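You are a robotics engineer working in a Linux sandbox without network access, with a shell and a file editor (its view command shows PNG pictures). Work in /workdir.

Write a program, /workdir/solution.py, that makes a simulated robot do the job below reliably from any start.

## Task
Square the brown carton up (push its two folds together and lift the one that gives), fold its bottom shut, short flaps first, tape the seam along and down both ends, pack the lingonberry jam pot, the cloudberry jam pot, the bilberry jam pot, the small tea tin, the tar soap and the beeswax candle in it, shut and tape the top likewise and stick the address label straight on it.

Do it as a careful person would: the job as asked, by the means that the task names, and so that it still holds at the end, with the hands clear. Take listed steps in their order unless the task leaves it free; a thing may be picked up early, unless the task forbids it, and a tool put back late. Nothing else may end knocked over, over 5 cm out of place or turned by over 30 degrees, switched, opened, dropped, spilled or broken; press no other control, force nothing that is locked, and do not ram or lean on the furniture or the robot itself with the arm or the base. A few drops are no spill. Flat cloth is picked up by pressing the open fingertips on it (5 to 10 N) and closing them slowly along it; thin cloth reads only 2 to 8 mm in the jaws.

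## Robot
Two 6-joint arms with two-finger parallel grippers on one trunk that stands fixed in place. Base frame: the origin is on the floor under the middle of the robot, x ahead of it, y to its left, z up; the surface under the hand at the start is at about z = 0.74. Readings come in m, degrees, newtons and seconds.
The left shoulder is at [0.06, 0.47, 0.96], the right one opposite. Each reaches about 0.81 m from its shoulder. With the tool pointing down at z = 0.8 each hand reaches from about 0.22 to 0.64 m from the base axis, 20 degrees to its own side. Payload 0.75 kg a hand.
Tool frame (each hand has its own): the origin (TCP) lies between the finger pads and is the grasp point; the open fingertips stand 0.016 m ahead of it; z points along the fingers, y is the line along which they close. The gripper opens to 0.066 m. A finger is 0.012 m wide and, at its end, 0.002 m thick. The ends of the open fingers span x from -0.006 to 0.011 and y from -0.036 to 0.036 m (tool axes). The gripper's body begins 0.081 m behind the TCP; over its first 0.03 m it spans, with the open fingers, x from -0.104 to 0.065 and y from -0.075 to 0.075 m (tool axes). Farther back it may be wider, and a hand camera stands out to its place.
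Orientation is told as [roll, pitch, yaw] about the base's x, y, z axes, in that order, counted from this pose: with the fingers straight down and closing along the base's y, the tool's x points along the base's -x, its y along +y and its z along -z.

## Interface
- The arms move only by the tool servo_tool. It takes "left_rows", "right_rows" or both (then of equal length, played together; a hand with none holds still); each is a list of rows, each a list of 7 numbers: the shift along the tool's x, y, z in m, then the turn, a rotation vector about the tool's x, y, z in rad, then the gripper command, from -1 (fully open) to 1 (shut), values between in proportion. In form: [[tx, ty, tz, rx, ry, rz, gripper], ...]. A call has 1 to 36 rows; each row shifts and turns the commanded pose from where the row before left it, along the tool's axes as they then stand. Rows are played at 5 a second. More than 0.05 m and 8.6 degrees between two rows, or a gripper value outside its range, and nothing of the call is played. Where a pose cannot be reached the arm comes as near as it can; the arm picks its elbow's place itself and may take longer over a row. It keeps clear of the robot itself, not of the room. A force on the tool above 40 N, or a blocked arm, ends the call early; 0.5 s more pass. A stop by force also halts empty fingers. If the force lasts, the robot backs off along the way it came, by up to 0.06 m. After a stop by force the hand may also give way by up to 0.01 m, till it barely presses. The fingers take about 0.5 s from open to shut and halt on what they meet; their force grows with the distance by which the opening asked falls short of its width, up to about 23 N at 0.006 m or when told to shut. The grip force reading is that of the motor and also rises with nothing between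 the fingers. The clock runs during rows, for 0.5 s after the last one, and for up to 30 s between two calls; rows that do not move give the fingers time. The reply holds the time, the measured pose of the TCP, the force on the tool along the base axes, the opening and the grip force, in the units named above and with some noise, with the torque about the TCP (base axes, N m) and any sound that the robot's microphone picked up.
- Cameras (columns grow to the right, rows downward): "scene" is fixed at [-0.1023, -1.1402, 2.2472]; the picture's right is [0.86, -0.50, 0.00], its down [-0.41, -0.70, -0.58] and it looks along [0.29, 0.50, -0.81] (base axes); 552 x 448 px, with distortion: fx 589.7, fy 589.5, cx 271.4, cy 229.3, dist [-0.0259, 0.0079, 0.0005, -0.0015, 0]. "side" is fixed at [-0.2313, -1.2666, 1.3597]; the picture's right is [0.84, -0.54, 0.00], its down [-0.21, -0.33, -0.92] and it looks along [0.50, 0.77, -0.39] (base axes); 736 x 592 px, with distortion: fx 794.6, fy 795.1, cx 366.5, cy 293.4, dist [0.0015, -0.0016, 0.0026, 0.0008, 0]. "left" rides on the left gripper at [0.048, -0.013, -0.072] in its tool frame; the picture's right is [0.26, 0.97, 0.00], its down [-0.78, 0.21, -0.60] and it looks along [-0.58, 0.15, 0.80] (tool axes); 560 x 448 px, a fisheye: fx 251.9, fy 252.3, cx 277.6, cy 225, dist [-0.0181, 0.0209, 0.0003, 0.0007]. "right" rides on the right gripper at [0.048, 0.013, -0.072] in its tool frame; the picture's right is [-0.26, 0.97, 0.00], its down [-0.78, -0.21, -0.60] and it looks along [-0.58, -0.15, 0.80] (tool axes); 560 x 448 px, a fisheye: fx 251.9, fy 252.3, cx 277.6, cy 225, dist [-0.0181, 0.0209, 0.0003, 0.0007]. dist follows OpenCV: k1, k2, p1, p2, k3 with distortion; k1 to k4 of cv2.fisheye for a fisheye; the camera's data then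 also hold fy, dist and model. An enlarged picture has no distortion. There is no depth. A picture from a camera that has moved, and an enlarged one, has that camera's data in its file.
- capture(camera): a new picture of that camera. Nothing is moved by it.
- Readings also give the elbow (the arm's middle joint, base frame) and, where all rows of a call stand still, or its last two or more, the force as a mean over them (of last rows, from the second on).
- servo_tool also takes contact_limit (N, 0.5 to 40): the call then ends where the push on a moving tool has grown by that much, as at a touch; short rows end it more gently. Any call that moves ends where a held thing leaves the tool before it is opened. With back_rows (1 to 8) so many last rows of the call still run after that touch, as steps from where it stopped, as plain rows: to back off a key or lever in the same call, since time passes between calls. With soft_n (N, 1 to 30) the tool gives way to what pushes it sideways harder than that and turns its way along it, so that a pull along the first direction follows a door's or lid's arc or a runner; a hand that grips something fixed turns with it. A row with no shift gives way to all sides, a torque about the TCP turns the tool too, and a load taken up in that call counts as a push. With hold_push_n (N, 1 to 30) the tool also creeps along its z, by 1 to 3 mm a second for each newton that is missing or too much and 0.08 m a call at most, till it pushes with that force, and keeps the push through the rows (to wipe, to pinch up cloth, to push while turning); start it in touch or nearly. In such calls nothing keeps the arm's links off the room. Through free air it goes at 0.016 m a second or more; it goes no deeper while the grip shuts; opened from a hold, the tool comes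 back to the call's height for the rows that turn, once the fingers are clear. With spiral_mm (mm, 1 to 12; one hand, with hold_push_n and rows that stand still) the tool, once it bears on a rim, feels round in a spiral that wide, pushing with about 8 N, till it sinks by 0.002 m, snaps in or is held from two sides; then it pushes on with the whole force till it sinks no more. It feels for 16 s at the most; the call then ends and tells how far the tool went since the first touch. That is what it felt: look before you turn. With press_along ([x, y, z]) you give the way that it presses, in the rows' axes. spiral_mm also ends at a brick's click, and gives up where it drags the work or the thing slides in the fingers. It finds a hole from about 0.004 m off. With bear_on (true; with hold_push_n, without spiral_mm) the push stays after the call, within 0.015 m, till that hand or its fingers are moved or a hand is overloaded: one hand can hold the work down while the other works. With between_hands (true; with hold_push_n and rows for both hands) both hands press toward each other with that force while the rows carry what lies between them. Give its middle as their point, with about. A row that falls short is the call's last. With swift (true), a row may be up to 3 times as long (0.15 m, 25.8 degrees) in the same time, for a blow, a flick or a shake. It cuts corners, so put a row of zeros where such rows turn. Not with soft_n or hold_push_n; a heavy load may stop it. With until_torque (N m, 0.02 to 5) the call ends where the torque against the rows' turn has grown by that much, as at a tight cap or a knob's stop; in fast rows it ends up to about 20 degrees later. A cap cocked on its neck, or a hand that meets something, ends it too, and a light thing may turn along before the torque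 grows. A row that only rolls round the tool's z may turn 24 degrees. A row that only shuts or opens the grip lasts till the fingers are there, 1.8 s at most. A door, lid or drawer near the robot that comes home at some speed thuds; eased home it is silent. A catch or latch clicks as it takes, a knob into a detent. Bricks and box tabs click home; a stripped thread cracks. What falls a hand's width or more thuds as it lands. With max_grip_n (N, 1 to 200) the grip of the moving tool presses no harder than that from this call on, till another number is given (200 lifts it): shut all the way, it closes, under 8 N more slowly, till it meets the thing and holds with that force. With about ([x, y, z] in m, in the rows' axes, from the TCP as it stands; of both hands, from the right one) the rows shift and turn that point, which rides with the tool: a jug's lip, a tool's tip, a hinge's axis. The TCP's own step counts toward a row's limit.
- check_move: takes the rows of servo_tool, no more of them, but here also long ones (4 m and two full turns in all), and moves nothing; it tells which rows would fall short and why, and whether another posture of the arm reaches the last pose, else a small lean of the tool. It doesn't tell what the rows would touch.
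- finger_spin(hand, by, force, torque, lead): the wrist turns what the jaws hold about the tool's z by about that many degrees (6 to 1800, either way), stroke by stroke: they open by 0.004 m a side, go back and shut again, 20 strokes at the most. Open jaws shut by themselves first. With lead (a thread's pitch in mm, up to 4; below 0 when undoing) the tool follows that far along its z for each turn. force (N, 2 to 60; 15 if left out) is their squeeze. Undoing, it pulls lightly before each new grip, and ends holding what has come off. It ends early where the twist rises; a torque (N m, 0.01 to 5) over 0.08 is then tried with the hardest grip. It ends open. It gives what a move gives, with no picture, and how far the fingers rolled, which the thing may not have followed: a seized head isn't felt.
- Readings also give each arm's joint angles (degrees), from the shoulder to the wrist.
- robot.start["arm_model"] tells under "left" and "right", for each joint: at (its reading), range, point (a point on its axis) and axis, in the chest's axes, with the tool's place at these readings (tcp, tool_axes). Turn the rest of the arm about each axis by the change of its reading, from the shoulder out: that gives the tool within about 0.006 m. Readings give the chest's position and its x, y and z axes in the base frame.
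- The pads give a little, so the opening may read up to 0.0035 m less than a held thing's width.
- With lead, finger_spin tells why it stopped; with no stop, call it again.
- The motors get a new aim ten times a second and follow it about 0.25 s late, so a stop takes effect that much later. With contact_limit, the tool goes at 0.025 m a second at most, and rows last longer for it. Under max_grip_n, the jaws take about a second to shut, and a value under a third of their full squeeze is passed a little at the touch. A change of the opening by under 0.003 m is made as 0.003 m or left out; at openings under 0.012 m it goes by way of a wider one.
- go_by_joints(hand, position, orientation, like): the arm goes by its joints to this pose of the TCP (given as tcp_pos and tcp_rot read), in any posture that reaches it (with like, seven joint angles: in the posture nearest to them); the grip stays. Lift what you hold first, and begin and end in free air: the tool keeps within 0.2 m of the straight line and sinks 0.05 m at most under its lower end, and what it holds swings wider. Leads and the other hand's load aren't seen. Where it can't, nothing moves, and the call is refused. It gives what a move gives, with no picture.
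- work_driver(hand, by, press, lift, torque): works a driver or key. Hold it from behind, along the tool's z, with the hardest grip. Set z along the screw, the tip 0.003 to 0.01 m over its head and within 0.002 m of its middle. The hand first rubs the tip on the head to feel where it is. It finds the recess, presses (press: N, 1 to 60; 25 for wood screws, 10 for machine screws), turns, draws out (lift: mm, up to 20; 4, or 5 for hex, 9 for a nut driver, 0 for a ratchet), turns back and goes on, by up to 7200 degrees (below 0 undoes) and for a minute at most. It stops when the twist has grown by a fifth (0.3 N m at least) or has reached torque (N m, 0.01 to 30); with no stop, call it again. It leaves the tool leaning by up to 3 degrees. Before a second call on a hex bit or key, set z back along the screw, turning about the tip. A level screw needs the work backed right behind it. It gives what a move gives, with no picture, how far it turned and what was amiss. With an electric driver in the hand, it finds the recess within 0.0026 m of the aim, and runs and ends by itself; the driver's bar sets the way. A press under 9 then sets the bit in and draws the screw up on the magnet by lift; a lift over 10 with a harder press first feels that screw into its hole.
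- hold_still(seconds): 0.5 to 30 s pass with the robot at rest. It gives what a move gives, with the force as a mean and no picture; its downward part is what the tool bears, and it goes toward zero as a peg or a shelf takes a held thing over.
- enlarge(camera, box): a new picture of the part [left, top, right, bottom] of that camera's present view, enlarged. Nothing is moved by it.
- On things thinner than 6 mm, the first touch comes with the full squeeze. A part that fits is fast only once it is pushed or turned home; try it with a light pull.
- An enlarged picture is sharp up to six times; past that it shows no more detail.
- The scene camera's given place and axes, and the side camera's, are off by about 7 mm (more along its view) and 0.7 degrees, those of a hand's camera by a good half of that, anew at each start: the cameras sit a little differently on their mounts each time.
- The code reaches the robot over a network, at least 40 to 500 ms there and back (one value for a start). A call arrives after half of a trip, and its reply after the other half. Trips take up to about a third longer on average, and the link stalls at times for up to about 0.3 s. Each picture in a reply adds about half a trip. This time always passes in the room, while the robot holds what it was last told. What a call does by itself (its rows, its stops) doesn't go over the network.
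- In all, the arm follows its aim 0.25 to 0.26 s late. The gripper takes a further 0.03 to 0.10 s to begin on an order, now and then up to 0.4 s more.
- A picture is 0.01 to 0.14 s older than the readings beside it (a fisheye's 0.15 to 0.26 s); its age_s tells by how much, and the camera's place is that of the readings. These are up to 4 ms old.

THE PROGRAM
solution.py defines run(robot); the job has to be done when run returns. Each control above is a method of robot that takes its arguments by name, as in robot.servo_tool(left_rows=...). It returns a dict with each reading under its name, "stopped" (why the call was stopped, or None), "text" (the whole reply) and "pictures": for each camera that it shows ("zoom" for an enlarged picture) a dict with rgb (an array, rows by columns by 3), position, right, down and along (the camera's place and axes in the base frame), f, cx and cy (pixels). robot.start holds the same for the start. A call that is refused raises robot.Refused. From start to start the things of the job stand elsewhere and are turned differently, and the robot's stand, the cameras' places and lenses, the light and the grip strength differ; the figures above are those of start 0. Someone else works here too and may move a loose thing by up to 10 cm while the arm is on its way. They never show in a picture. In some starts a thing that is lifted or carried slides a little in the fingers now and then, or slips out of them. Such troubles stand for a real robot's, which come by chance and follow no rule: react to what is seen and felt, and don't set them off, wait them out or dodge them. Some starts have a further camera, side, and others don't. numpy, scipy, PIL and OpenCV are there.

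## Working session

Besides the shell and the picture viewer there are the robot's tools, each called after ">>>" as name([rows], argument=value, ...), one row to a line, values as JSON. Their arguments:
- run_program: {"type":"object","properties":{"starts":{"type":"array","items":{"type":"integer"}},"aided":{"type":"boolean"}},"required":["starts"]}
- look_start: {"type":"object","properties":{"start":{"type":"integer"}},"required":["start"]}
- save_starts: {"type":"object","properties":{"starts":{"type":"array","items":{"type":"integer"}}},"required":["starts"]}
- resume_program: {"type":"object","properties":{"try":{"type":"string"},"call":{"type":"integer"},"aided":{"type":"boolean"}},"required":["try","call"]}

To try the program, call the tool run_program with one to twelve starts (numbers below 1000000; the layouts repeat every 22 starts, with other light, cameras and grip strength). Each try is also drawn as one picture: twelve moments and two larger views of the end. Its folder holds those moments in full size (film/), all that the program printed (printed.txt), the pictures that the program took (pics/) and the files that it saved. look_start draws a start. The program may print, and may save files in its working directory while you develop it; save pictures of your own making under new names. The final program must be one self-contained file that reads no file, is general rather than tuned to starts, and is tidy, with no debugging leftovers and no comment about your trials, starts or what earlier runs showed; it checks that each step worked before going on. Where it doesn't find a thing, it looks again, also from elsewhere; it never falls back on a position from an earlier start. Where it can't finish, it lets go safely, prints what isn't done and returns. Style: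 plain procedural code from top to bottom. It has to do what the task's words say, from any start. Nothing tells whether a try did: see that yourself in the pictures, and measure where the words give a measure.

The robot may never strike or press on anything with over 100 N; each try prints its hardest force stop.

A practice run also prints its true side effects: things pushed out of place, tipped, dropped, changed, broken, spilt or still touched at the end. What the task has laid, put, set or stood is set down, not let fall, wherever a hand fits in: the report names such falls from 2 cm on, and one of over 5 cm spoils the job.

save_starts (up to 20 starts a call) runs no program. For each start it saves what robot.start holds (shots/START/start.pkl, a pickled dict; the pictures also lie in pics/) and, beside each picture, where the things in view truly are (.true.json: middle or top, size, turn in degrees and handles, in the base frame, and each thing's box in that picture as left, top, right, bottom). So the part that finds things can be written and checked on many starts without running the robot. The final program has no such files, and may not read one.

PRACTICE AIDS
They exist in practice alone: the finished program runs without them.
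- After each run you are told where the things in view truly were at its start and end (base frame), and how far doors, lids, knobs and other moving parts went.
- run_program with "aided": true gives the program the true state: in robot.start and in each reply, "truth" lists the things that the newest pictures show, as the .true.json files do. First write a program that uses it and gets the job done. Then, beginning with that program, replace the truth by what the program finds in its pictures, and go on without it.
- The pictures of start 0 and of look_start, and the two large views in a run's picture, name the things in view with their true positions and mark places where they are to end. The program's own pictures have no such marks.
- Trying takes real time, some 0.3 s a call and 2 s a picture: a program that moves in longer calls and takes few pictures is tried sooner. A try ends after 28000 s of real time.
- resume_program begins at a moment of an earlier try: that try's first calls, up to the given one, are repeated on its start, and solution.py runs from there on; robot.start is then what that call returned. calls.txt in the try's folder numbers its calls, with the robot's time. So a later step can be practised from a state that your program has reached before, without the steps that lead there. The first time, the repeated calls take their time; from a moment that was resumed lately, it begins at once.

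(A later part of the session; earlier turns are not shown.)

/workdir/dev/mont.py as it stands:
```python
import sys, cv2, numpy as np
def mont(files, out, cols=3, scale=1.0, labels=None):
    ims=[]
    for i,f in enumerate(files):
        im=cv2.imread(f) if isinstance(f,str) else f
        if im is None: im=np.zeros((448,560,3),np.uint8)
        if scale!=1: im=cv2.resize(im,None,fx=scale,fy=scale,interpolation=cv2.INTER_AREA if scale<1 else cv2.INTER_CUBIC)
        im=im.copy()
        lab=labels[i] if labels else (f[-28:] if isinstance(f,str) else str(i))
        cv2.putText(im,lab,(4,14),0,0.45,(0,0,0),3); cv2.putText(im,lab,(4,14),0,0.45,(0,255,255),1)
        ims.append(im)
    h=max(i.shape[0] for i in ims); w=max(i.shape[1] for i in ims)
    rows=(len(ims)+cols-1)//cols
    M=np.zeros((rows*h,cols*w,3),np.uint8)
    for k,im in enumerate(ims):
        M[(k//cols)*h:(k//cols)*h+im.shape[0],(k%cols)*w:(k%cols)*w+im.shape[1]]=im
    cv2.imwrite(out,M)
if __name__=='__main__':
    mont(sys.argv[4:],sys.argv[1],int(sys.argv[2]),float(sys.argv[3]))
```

>>> resume_program(try="079_start14", call=179, aided=true)

```text
start 14: the program ran to its end; ended at 937 s after 344 calls; force stops 0; side effects: none; picture: runs/081_start14/film.png
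truly, at the start (base frame, m): brown carton middle [0.492, -0.179, 0.742], turned -90.0 degrees; lingonberry jam pot middle [0.463, 0.011, 0.771], turned -120.0 degrees; brown carton inside top [0.45, -0.179, 0.818], turned -90.0 degrees; cloudberry jam pot middle [0.335, 0.017, 0.771], turned -67.0 degrees; bilberry jam pot middle [0.496, 0.105, 0.771], turned -87.0 degrees; small tea tin middle [0.567, -0.004, 0.774], turned 1.0 degrees; tar soap middle [0.554, 0.266, 0.753], turned -61.0 degrees; beeswax candle middle [0.388, 0.128, 0.769], turned 46.0 degrees; address label middle [0.616, 0.113, 0.815], turned -100.0 degrees; brown carton back bottom flap middle [0.405, -0.328, 0.751], turned to 0.0 degrees (shut 90.0, open 0.0); brown carton front bottom flap middle [0.406, -0.178, 0.742], turned to 0.0 degrees (shut 90.0, open 0.0); brown carton left bottom flap middle [0.41, -0.148, 0.748], turned to 0.0 degrees (shut 90.0, open 0.0); brown carton back wall middle [0.491, -0.329, 0.751], turned to 178.0 degrees (shut 90.0, open 0.0); brown carton right bottom flap middle [0.409, -0.359, 0.744], turned to -0.0 degrees (shut 90.0, open 0.0); brown carton left wall middle [0.493, -0.149, 0.748], turned to 2.0 degrees (shut 90.0, open 0.0); brown carton right wall middle [0.491, -0.359, 0.744], turned to 2.0 degrees (shut 90.0, open 0.0)
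truly, at the end (base frame, m): brown carton middle [0.365, -0.174, 0.79], turned 1.0 degrees; lingonberry jam pot middle [0.443, -0.287, 0.779], turned -157.0 degrees; brown carton inside top [0.366, -0.251, 0.748], turned 1.0 degrees; cloudberry jam pot middle [0.301, -0.289, 0.779], turned -4.0 degrees; bilberry jam pot middle [0.435, -0.221, 0.779], turned 34.0 degrees; small tea tin middle [0.466, -0.015, 0.765], turned 152.0 degrees; tar soap middle [0.554, 0.266, 0.753], turned -61.0 degrees; beeswax candle middle [0.297, -0.534, 0.769], turned 46.0 degrees; address label middle [0.616, 0.113, 0.815], turned -100.0 degrees; brown carton front top flap middle [0.365, -0.177, 0.876], turned to 4.8 degrees (shut 90.0, open 0.0); brown carton right top flap middle [0.474, -0.248, 0.872], turned to 1.3 degrees (shut 90.0, open 0.0); label feeder middle [0.642, 0.108, 0.777], turned -100.0 degrees; brown carton right wall middle [0.475, -0.248, 0.79], turned to 88.4 degrees (shut 90.0, open 0.0); brown carton front bottom flap middle [0.366, -0.212, 0.742], turned to 90.0 degrees (shut 90.0, open 0.0); brown carton right bottom flap middle [0.437, -0.25, 0.745], turned to 89.7 degrees (shut 90.0, open 0.0); brown carton left top flap middle [0.262, -0.253, 0.872], turned to 0.3 degrees (shut 90.0, open 0.0)
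truly, parts that move: brown carton back bottom flap turns from 90 (shut) to 0 (open) degrees: 0 at the start, -1.7 to 90.3 on the way, 90 at the end; brown carton front bottom flap turns from 90 (shut) to 0 (open) degrees: 0 at the start, -5.8 to 90.4 on the way, 90 at the end; brown carton left bottom flap turns from 90 (shut) to 0 (open) degrees: 0 at the start, 0 to 110.4 on the way, 89.7 at the end; brown carton back wall turns from 90 (shut) to 0 (open) degrees: 178 at the start, 90.3 to 178 on the way, 91.6 at the end; brown carton right bottom flap turns from 90 (shut) to 0 (open) degrees: -0 at the start, -0 to 109.1 on the way, 89.7 at the end; brown carton left wall turns from 90 (shut) to 0 (open) degrees: 2 at the start, 2 to 89.7 on the way, 88.4 at the end; brown carton right wall turns from 90 (shut) to 0 (open) degrees: 2 at the start, 2 to 88.7 on the way, 88.4 at the end; brown carton front top flap turns from 90 (shut) to 0 (open) degrees: 1.2 at the start, -6.2 to 16.2 on the way, 4.8 at the end
GAVE UP pack the small tea tin is not packed
```

```bash
cd /workdir && grep -E '====|ROLLER|flaps |wall|top |cut|touch|offset|box |!!|LOW|GAVE|tilt' runs/081_start14/log.txt | sed -E 's/ +/ /g; s/\[ /[/g; s/ \]/]/g; s/([ [-])0\./\1./g; s/np.float64//g; s/([0-9]\.[0-9]{3})[0-9]+/\1/g; s/(\.[0-9]{3})[0-9]+/\1/g' | grep -v -E '^\[[0-9]+\] t' | cut -c1-150
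```

```text
==== shut_flaps(HIGH) 179 t310 22:31:03
 box far [.38 -.124 .74] 1.0
 flaps {'far': 57.5, 'near': -.0, 'left': -.1, 'right': .1}
 box far [.382 -.122 .74] 1.0
 flaps {'far': 57.4, 'near': 55.4, 'left': -.1, 'right': .1}
 box left [.382 -.124 .74] 1.0
 flaps {'far': 88.4, 'near': 81.5, 'left': 34.0, 'right': -1.5}
 box left [.382 -.101 .74] .0
 flaps {'far': 90.0, 'near': 90.0, 'left': 90.3, 'right': -1.4}
 box held [.378 -.096 .74] 7.0
 flaps {'far': 90.0, 'near': 90.0, 'left': 90.3, 'right': 90.3}
==== tape_seam(HIGH) 243 t434 22:33:26
 ROLLER true [22. 4. 31.] lean 10 tilt 91 yaw 8 read 18 42 box [.378 -.096 .74] 7.0
 ROLLER true [8. -37. 42.] lean 12 tilt 92 yaw 7 read 3 54 box [.378 -.097 .74] 7.0
 ROLLER true [4. -39. 8.] lean 11 tilt 92 yaw 8 read -1 20 box [.378 -.097 .74] 7.0
touch ((-.000), (0.012)) .007
 offset -6
 ROLLER true [149. -1. -20.] lean 21 tilt 90 yaw 7 read 146 -9 box [.378 -.097 .74] 7.0
[280] !! ['heard: rip']
far wall True
 ROLLER true [117. 3. -7.] lean 29 tilt 90 yaw 8 read 89 -1 box [.378 -.097 .74] 7.0
wall at -.018
[284] !! ['heard: rip']
[285] !! ['heard: rip']
top 2
 ROLLER true [26. 9. .] lean 12 tilt 92 yaw 5 read 14 14 box [.378 -.097 .74] 7.0
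[292] !! ['heard: rip, rip, rip']
top 3
 ROLLER true [-94. -9. -1.] lean 12 tilt 89 yaw 6 read -105 13 box [.377 -.09 .74] 7.0
 ROLLER true [-137. -9. 29.] lean 64 tilt 86 yaw 2 read -143 33 box [.378 -.094 .74] 7.0
 offset 3
 ROLLER true [-133. -3. -16.] lean 64 tilt 86 yaw 2 read -138 -11 box [.378 -.094 .74] 7.0
[311] !! ['heard: rip']
near wall True
 ROLLER true [-122. -5. -34.] lean 58 tilt 90 yaw -2 read -115 -14 box [.378 -.094 .74] 7.0
cut 
[315] !! ['heard: snap']
==== flip 324 t592 22:37:21
 box taped [.377 -.091 .74] 7.0
 flaps {'far': 90.0, 'near': 90.0, 'left': 90.3, 'right': 90.2}
 box open [.374 -.158 .74] 9.0
 flaps {'far': .3, 'near': 1.3, 'left': .8, 'right': 4.8}
==== rebox('packing place') 363 t662 22:38:50
 box open [.368 -.25 .74] 1.0
 flaps {'far': .3, 'near': 1.3, 'left': .3, 'right': 4.8}
==== pack 379 t694 22:39:21
 lingonberry jam pot [.583, -.701, .771] -124.0 tilt 0 True
 box packing [.368 -.251 .74] 1.0
 flaps {'far': .3, 'near': 1.3, 'left': .3, 'right': 4.8}
 cloudberry jam pot [.302, -.677, .771] -82.0 tilt 0 True
 box packing [.368 -.251 .74] 1.0
 flaps {'far': .3, 'near': 1.3, 'left': .3, 'right': 4.8}
 bilberry jam pot [.442, .226, .771] -72.0 tilt 0 True
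 bilberry jam pot [.359, -.011, .771] -55.0 tilt 0 True
 bilberry jam pot [.359, -.011, .771] -55.0 tilt 0 True
[435] !! ['stopped in row 4 (right hand): the held thing left the tool; the commanded pose is now the measured one']
 box packing [.368 -.251 .74] 1.0
 flaps {'far': .3, 'near': 1.3, 'left': .3, 'right': 4.8}
 bilberry jam pot [.37, -.046, .771] -57.0 tilt 0 True
 box packing [.368 -.251 .74] 1.0
 flaps {'far': .3, 'near': 1.3, 'left': .3, 'right': 4.8}
 bilberry jam pot [.37, -.046, .771] -57.0 tilt 0 True
 box packing [.368 -.251 .74] 1.0
 flaps {'far': .3, 'near': 1.3, 'left': .3, 'right': 4.8}
 small tea tin [.567, -.004, .774] 1.0 tilt 0 True
 small tea tin [.394, .016, .765] -49.0 tilt 89 True
 small tea tin [.394, .016, .765] -49.0 tilt 89 True
 box packing [.368 -.251 .74] 1.0
 flaps {'far': .3, 'near': 1.3, 'left': .3, 'right': 4.8}
 small tea tin [.416, .009, .765] -23.0 tilt 89 True
 box packing [.368 -.251 .74] 1.0
 flaps {'far': .3, 'near': 1.3, 'left': .3, 'right': 4.8}
 small tea tin [.42, .01, .765] -24.0 tilt 89 True
 box packing [.368 -.251 .74] 1.0
 flaps {'far': .3, 'near': 1.3, 'left': .3, 'right': 4.8}
 small tea tin [.431, .008, .765] 139.0 tilt 89 True
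 box packing [.368 -.251 .74] 1.0
 flaps {'far': .3, 'near': 1.3, 'left': .3, 'right': 4.8}
 small tea tin [.445, .003, .765] 152.0 tilt 89 True
 box packing [.368 -.251 .74] 1.0
 flaps {'far': .3, 'near': 1.3, 'left': .3, 'right': 4.8}
GAVE UP the small tea tin is not packed
==== end 523 t935 22:42:59
```

View /workdir/runs/081_start14/film.png

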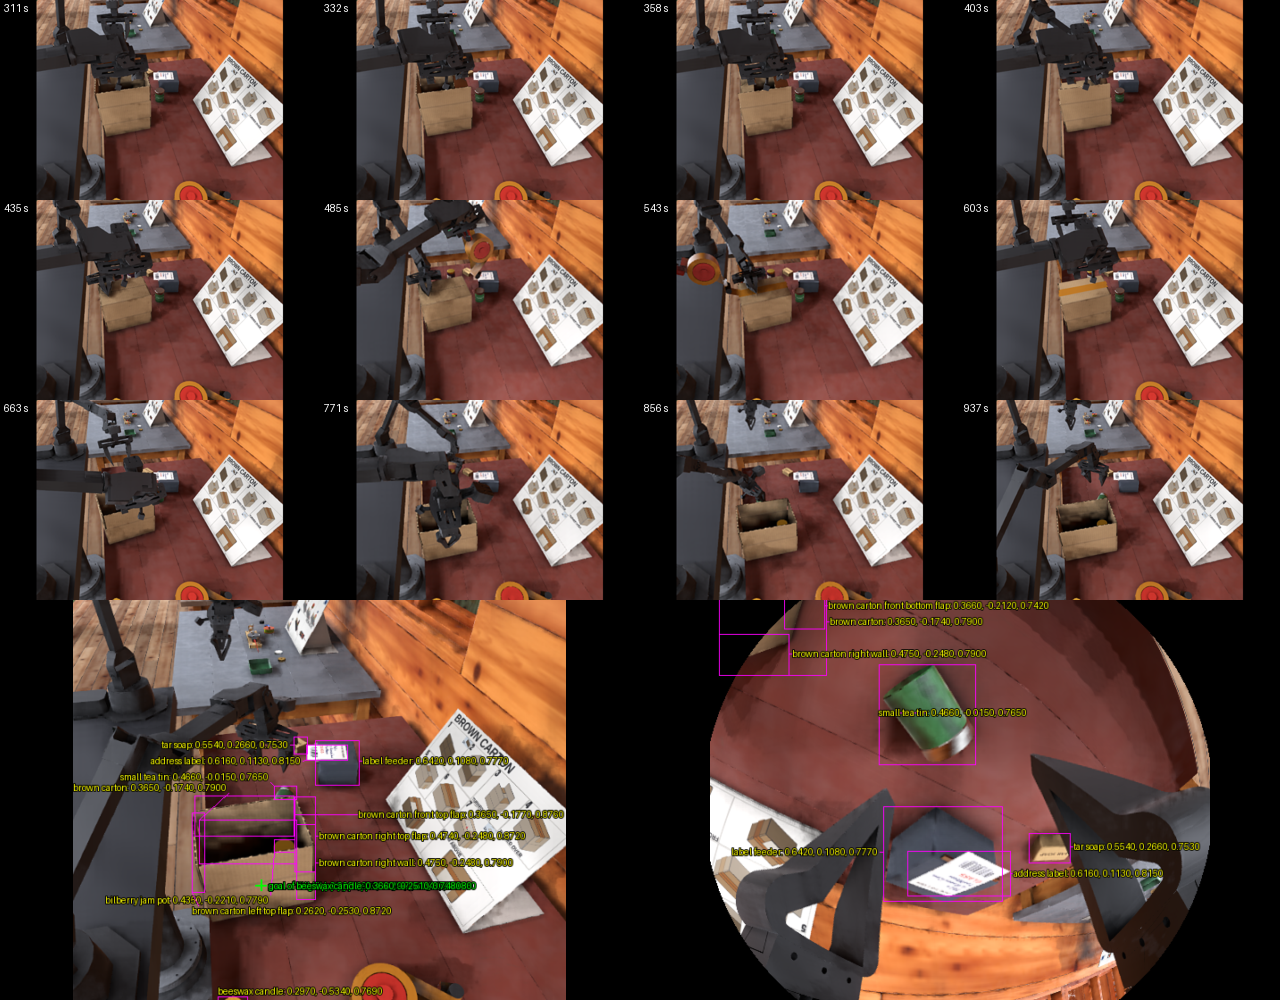

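```bash
cd /workdir && awk '/==== pack/{f=1} f' runs/081_start14/log.txt | sed -E 's/ +/ /g; s/\[ /[/g; s/ \]/]/g; s/([ [-])0\./\1./g; s/ b \[[^]]*\]//; s/ j \[.*//; s/ t[0-9]+ / /' | grep -v -E 'detour|travel:|flaps|box pack|@' | awk '/^\[43[0-9]\]|^\[44[0-9]\]|^\[46[5-9]\]|^\[47[0-9]\]|^\[48[0-4]\]|^ /' | cut -c1-130 | head -60
```

```text
(no output)
```

```bash
cd /workdir && sed -n '/==== *pack/,$p' runs/081_start14/log.txt | sed -E 's/ +/ /g; s/\[ /[/g; s/ \]/]/g; s/([ [-])0\./\1./g; s/ b \[[^]]*\]//; s/ j \[.*//; s/ t[0-9]+ / /' | grep -v -E 'detour|travel:|flaps|box pack|@' > /tmp/p.txt; grep -n -E 'tin|bilb' /tmp/p.txt | head -8 | cut -c1-80; sed -n '/^\[43[0-9]\]/,/^\[44[3-9]\]/p' /tmp/p.txt | head -16 | cut -c1-120; echo ...; grep -B4 -A12 -m1 'small tea tin' /tmp/p.txt | cut -c1-120; ls runs/081_start14 | grep 'pack.*png' | tr '\n' ' '
```

```text
32: bilberry jam pot [.442, .226, .771] -72.0 tilt 0 True
41: bilberry jam pot [.359, -.011, .771] -55.0 tilt 0 True
46: bilberry jam pot [.359, -.011, .771] -55.0 tilt 0 True
56: bilberry jam pot [.37, -.046, .771] -57.0 tilt 0 True
60: bilberry jam pot [.37, -.046, .771] -57.0 tilt 0 True
73: small tea tin [.567, -.004, .774] 1.0 tilt 0 True
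82: small tea tin [.394, .016, .765] -49.0 tilt 89 True
86: small tea tin [.394, .016, .765] -49.0 tilt 89 True
[431] pick_up:427 r p [.352 -.014 .837] e [-3 -1 -3] [0 0 0] F [1 3 2] gap 66
[432] pick_up:429 r p [.357 -.014 .795] e [-2 -3 -5] [-1 1 0] F [-4 -8 3] gap 66
[433] pick_up:430 r p [.358 -.012 .795] e [-1 -2 -5] [0 0 0] F [-3 -2 4] gap 48
[434] lift_good:451 r p [.355 -.019 .805] e [-4 -8 -25] [-2 1 0] F [0 1 -8] gap 48
[435] !! ['stopped in row 4 (right hand): the held thing left the tool; the commanded pose is now the measured one']
[435] pack_good:548 r p [.352 -.018 .914] e [0 0 0] [0 0 0] F [3 6 2] gap 0
[436] pack_good:557 r p [.352 -.018 .914] e [0 0 0] [0 0 0] F [3 4 2] gap 66
[439] T pick_up:419 r p [.343 -.023 .945] e [-1 -3 -24] [-2 1 0] F [0 1 -5] gap 66
[440] pick_up:420 r p [.348 -.016 .887] e [-3 -1 -3] [0 0 0] F [2 2 4] gap 66
 bilberry jam pot [.37, -.046, .771] -57.0 tilt 0 True
[442] lift_off:610 r p [.349 -.018 .965] e [-2 -2 -25] [-2 1 0] F [0 0 -6] gap 66
[445] T pick_up:419 r p [.35 -.046 .95] e [-2 0 -19] [-2 1 0] F [9 14 1] gap 66
...
[457] pack_good:555 r p [.406 -.225 1.006] e [-2 0 -13] [-1 1 0] F [0 1 -5] gap 58
[458] pack_good:557 r p [.406 -.224 1.007] e [-2 1 -12] [-1 1 0] F [1 0 -6] gap 66
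[461] T pick_up:419 r p [.533 -.038 .944] e [-3 -3 -12] [-1 1 0] F [-13 -12 -2] gap 66
[462] pick_up:420 r p [.547 -.025 .867] e [-4 -4 -12] [-1 1 0] F [-13 -13 2] gap 66
 small tea tin [.567, -.004, .774] 1.0 tilt 0 True
[464] pick_up:427 r p [.556 -.016 .818] e [-4 -5 -13] [-1 1 0] F [-15 -13 2] gap 66
[465] pick_up:429 r p [.567 -.005 .791] e [0 -1 -2] [0 0 0] F [-16 -14 3] gap 66
[466] pick_up:430 r p [.569 -.003 .792] e [2 1 -1] [0 0 0] F [1 1 2] gap 47
[467] lift_good:451 r p [.564 -.007 .792] e [-3 -3 -26] [-1 1 0] F [2 1 -6] gap 47
[468] shift_good:466 r p [.358 -.014 .82] e [2 1 8] [0 -1 0] F [5 11 -6] gap 47
[469] shift_good:468 r p [.357 -.011 .808] e [1 4 15] [1 -1 0] F [0 1 3] gap 47
[470] shift_good:470 r p [.357 -.012 .807] e [1 3 14] [1 -1 0] F [-2 -4 2] gap 66
[471] back_off:441 r p [.338 -.023 .88] e [2 3 0] [0 0 0] F [4 9 -5] gap 66
 small tea tin [.394, .016, .765] -49.0 tilt 89 True
[473] back_off:443 r p [.32 -.036 .956] e [2 1 -1] [0 0 0] F [0 1 -6] gap 66
[474] T pick_up:419 r p [.384 -.002 .965] e [-1 -3 -9] [-1 0 0] F [-9 -14 -4] gap 66
[475] pick_up:420 r p [.388 .005 .889] e [-1 -3 -5] [-1 0 0] F [2 3 4] gap 66
p383_pack_right.png p392_pack_side.png p395_pack_right.png p396_pack_side.png p399_pack_right.png p408_pack_side.png p411_pack_right.png p412_pack_side.png p416_pack_left.png p425_pack_left.png p430_pack_right.png p437_pack_right.png p438_pack_side.png p441_pack_right.png p443_pack_right.png p444_pack_side.png p447_pack_right.png p456_pack_side.png p459_pack_right.png p460_pack_side.png p463_pack_right.png p472_pack_right.png p476_pack_right.png p482_pack_right.png p483_pack_side.png p486_pack_right.png p492_pack_right.png p493_pack_side.png p496_pack_right.png p502_pack_right.png p503_pack_side.png p506_pack_right.png p512_pack_right.png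 p513_pack_side.png p516_pack_right.png p522_pack_right.png p523_pack_side.png 
```

```bash
cd /workdir && grep -E 'fold_long|hold_lid|press_down' runs/081_start14/log.txt | head -14 | sed -E 's/ +/ /g; s/\[ /[/g; s/ \]/]/g; s/([ [-])0\./\1./g; s/ b \[[^]]*\]//; s/ j \[.*//; s/ t[0-9]+ / /' | cut -c1-110; grep -A1 -E '^\[23[0-3]\]' runs/081_start14/log.txt | grep '@'; cd runs/081_start14; L=$(ls p*tape_seam_left.png | head -9 | tr '\n' ' '); python3 ../../dev/mont.py /workdir/v/m.png 3 0.85 $L
```

```text
[219] fold_long_flaps:909 l p [.462 -.131 .93] e [0 1 7] [-1 1 0] F [-9 11 9] gap 0
[220] fold_long_flaps:910 l p [.451 -.067 .971] e [1 0 6] [-1 0 0] F [2 -2 6] gap 0
[221] fold_long_flaps:911 l p [.452 -.083 .93] e [2 0 19] [-2 0 0] F [-5 5 13] gap 0
[228] T fold_long_flaps:917 r p [.392 -.208 1.056] e [-2 1 -2] [0 0 0] F [1 -1 4] gap 0
[229] fold_long_flaps:918 r p [.395 -.17 1.01] e [1 -2 -3] [-1 0 0] F [1 1 4] gap 0
[230] fold_long_flaps:920 r p [.396 -.09 .937] e [2 1 15] [2 1 -1] F [-9 -9 17] gap 0
[231] press_down:217 r p [.395 -.09 .938] e [1 0 16] [1 1 -1] F [-4 -2 9] gap 0
[233] fold_long_flaps:923 l p [.317 -.104 .934] e [-1 3 -3] [0 0 0] F [-4 11 4] gap 0
[234] hold_lid:850 l p [.317 -.108 .924] e [-1 0 9] [-2 0 0] F [-4 5 10] gap 0
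[235] press_down:217 l p [.319 -.111 .922] e [0 -3 8] [-3 0 0] F [-4 6 17] gap 0
[236] fold_long_flaps:925 r p [.395 -.189 1.044] e [1 2 -14] [0 1 0] F [9 4 -2] gap 0
[262] press_down:217 r p [.378 -.128 1.139] e [-1 0 -25] [0 0 0] F [11 7 0] gap 22
[284] press_down:217 r p [.437 -.072 1.133] e [-3 9 -24] [1 2 0] F [13 8 6] gap 22
[285] press_down:217 r p [.391 -.079 1.134] e [-1 8 0] [1 1 0] F [12 7 5] gap 22
  @232 bb=78 K=92 fb=90 lb=90 L=88 rb=90 R=88 [0.39, -0.021, 0.861] 178.0 89
```

View /workdir/v/m.png

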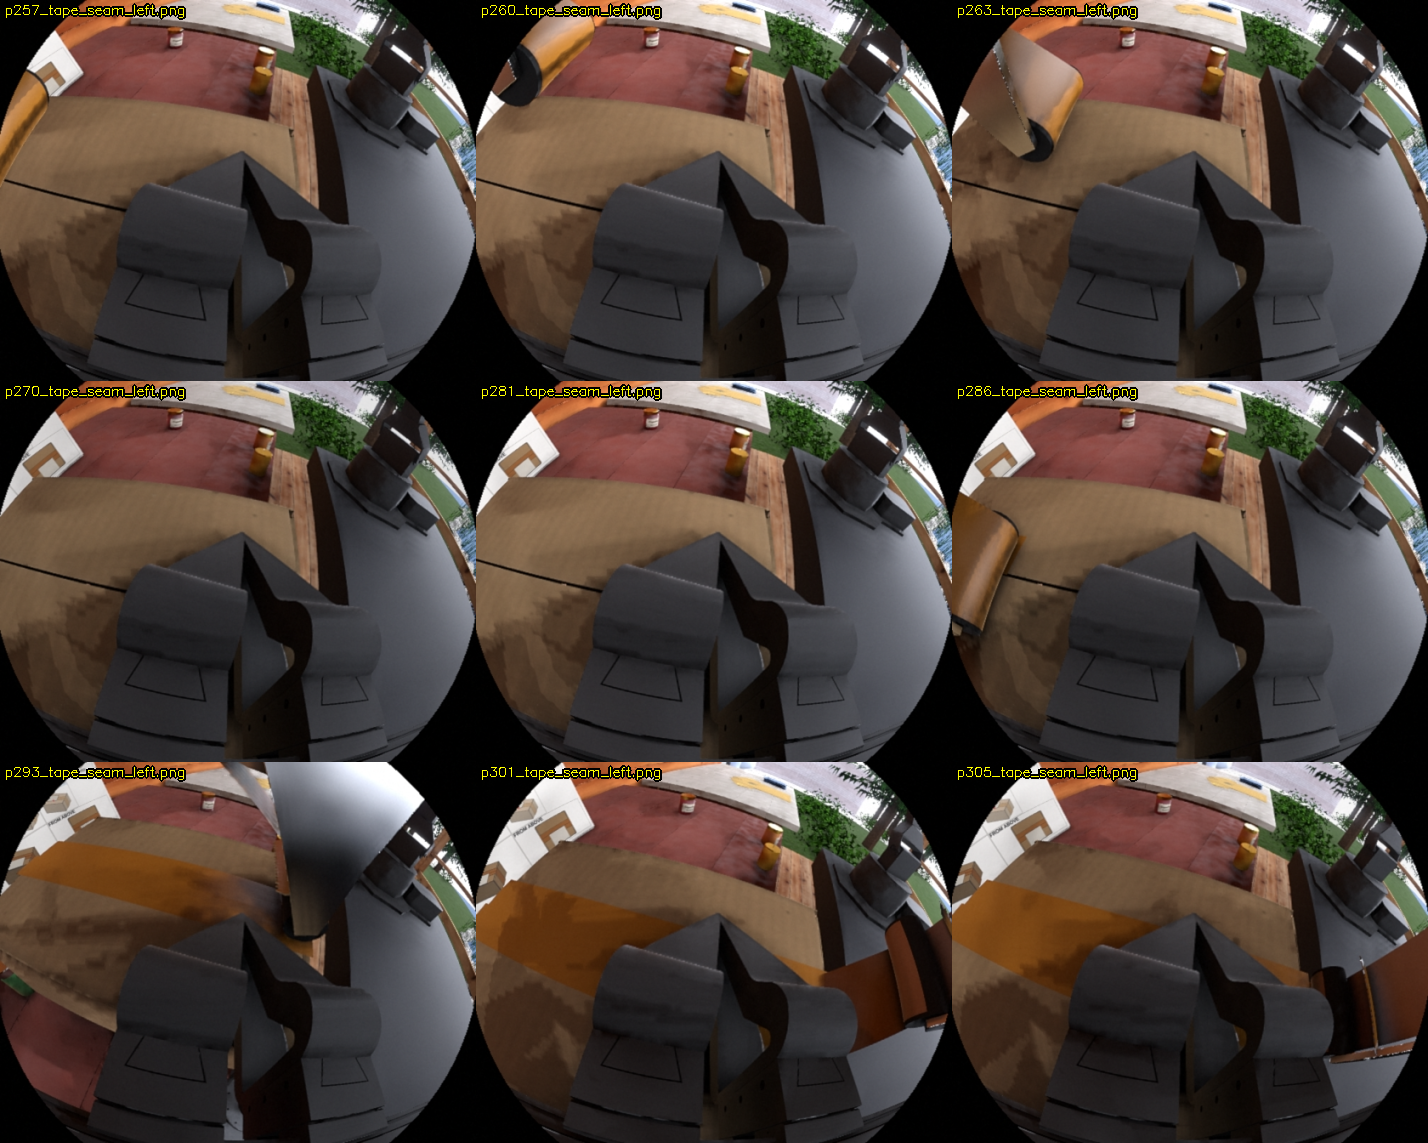

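```bash
cd /workdir/runs/081_start14; ls p*flip*side.png p*rebox*side.png p*tape_seam*scene.png | tr '\n' ' '; python3 ../../dev/mont.py /workdir/v/m.png 3 0.6 $(ls p*flip*side.png | sed -n '1p;3p;4p;5p') $(ls p*rebox*side.png | tail -1) p282_tape_seam_scene.png; grep -E 'press_on_wall' log.txt | sed -E 's/ +/ /g; s/\[ /[/g; s/ \]/]/g; s/([ [-])0\./\1./g; s/ b \[[^]]*\]//; s/ j \[.*//; s/ t[0-9]+ [a-z_:0-9]+ r//' | cut -c1-110
```

```text
p258_tape_seam_scene.png p261_tape_seam_scene.png p264_tape_seam_scene.png p271_tape_seam_scene.png p282_tape_seam_scene.png p287_tape_seam_scene.png p294_tape_seam_scene.png p302_tape_seam_scene.png p306_tape_seam_scene.png p313_tape_seam_scene.png p331_flip_side.png p343_flip_side.png p345_flip_side.png p347_flip_side.png p349_flip_side.png p351_flip_side.png p363_flip_side.png p379_rebox_side.png [272] p [.458 -.079 1.109] e [0 0 1] [0 0 0] F [16 9 0] gap 22
[273] p [.454 -.08 1.109] e [1 -1 1] [0 -1 0] F [16 10 0] gap 22
[274] p [.452 -.082 1.11] e [4 -2 3] [0 -1 0] F [15 8 -2] gap 22
[275] p [.449 -.083 1.11] e [5 -2 2] [0 -1 0] F [16 8 0] gap 22
[276] p [.446 -.083 1.108] e [7 -2 1] [0 -1 0] F [17 9 0] gap 22
[277] p [.442 -.083 1.108] e [8 -1 0] [0 -1 0] F [17 8 0] gap 22
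[278] p [.436 -.082 1.109] e [8 0 1] [0 -1 0] F [16 8 1] gap 22
[279] p [.431 -.081 1.113] e [7 2 5] [0 -1 0] F [14 8 0] gap 22
[280] p [.424 -.083 1.114] e [5 0 6] [1 -1 0] F [13 7 3] gap 22
[307] p [.089 -.112 1.025] e [-4 2 -3] [0 0 0] F [-5 6 -3] gap 22
[308] p [.094 -.112 1.026] e [-4 1 -3] [0 0 0] F [-6 9 -5] gap 22
[309] p [.096 -.113 1.028] e [-7 0 -1] [0 1 0] F [-3 7 -3] gap 22
[310] p [.099 -.113 1.027] e [-9 -1 -1] [0 1 0] F [-7 8 -5] gap 22
[311] p [.101 -.112 1.027] e [-12 0 -1] [0 1 1] F [-6 6 -5] gap 23
```

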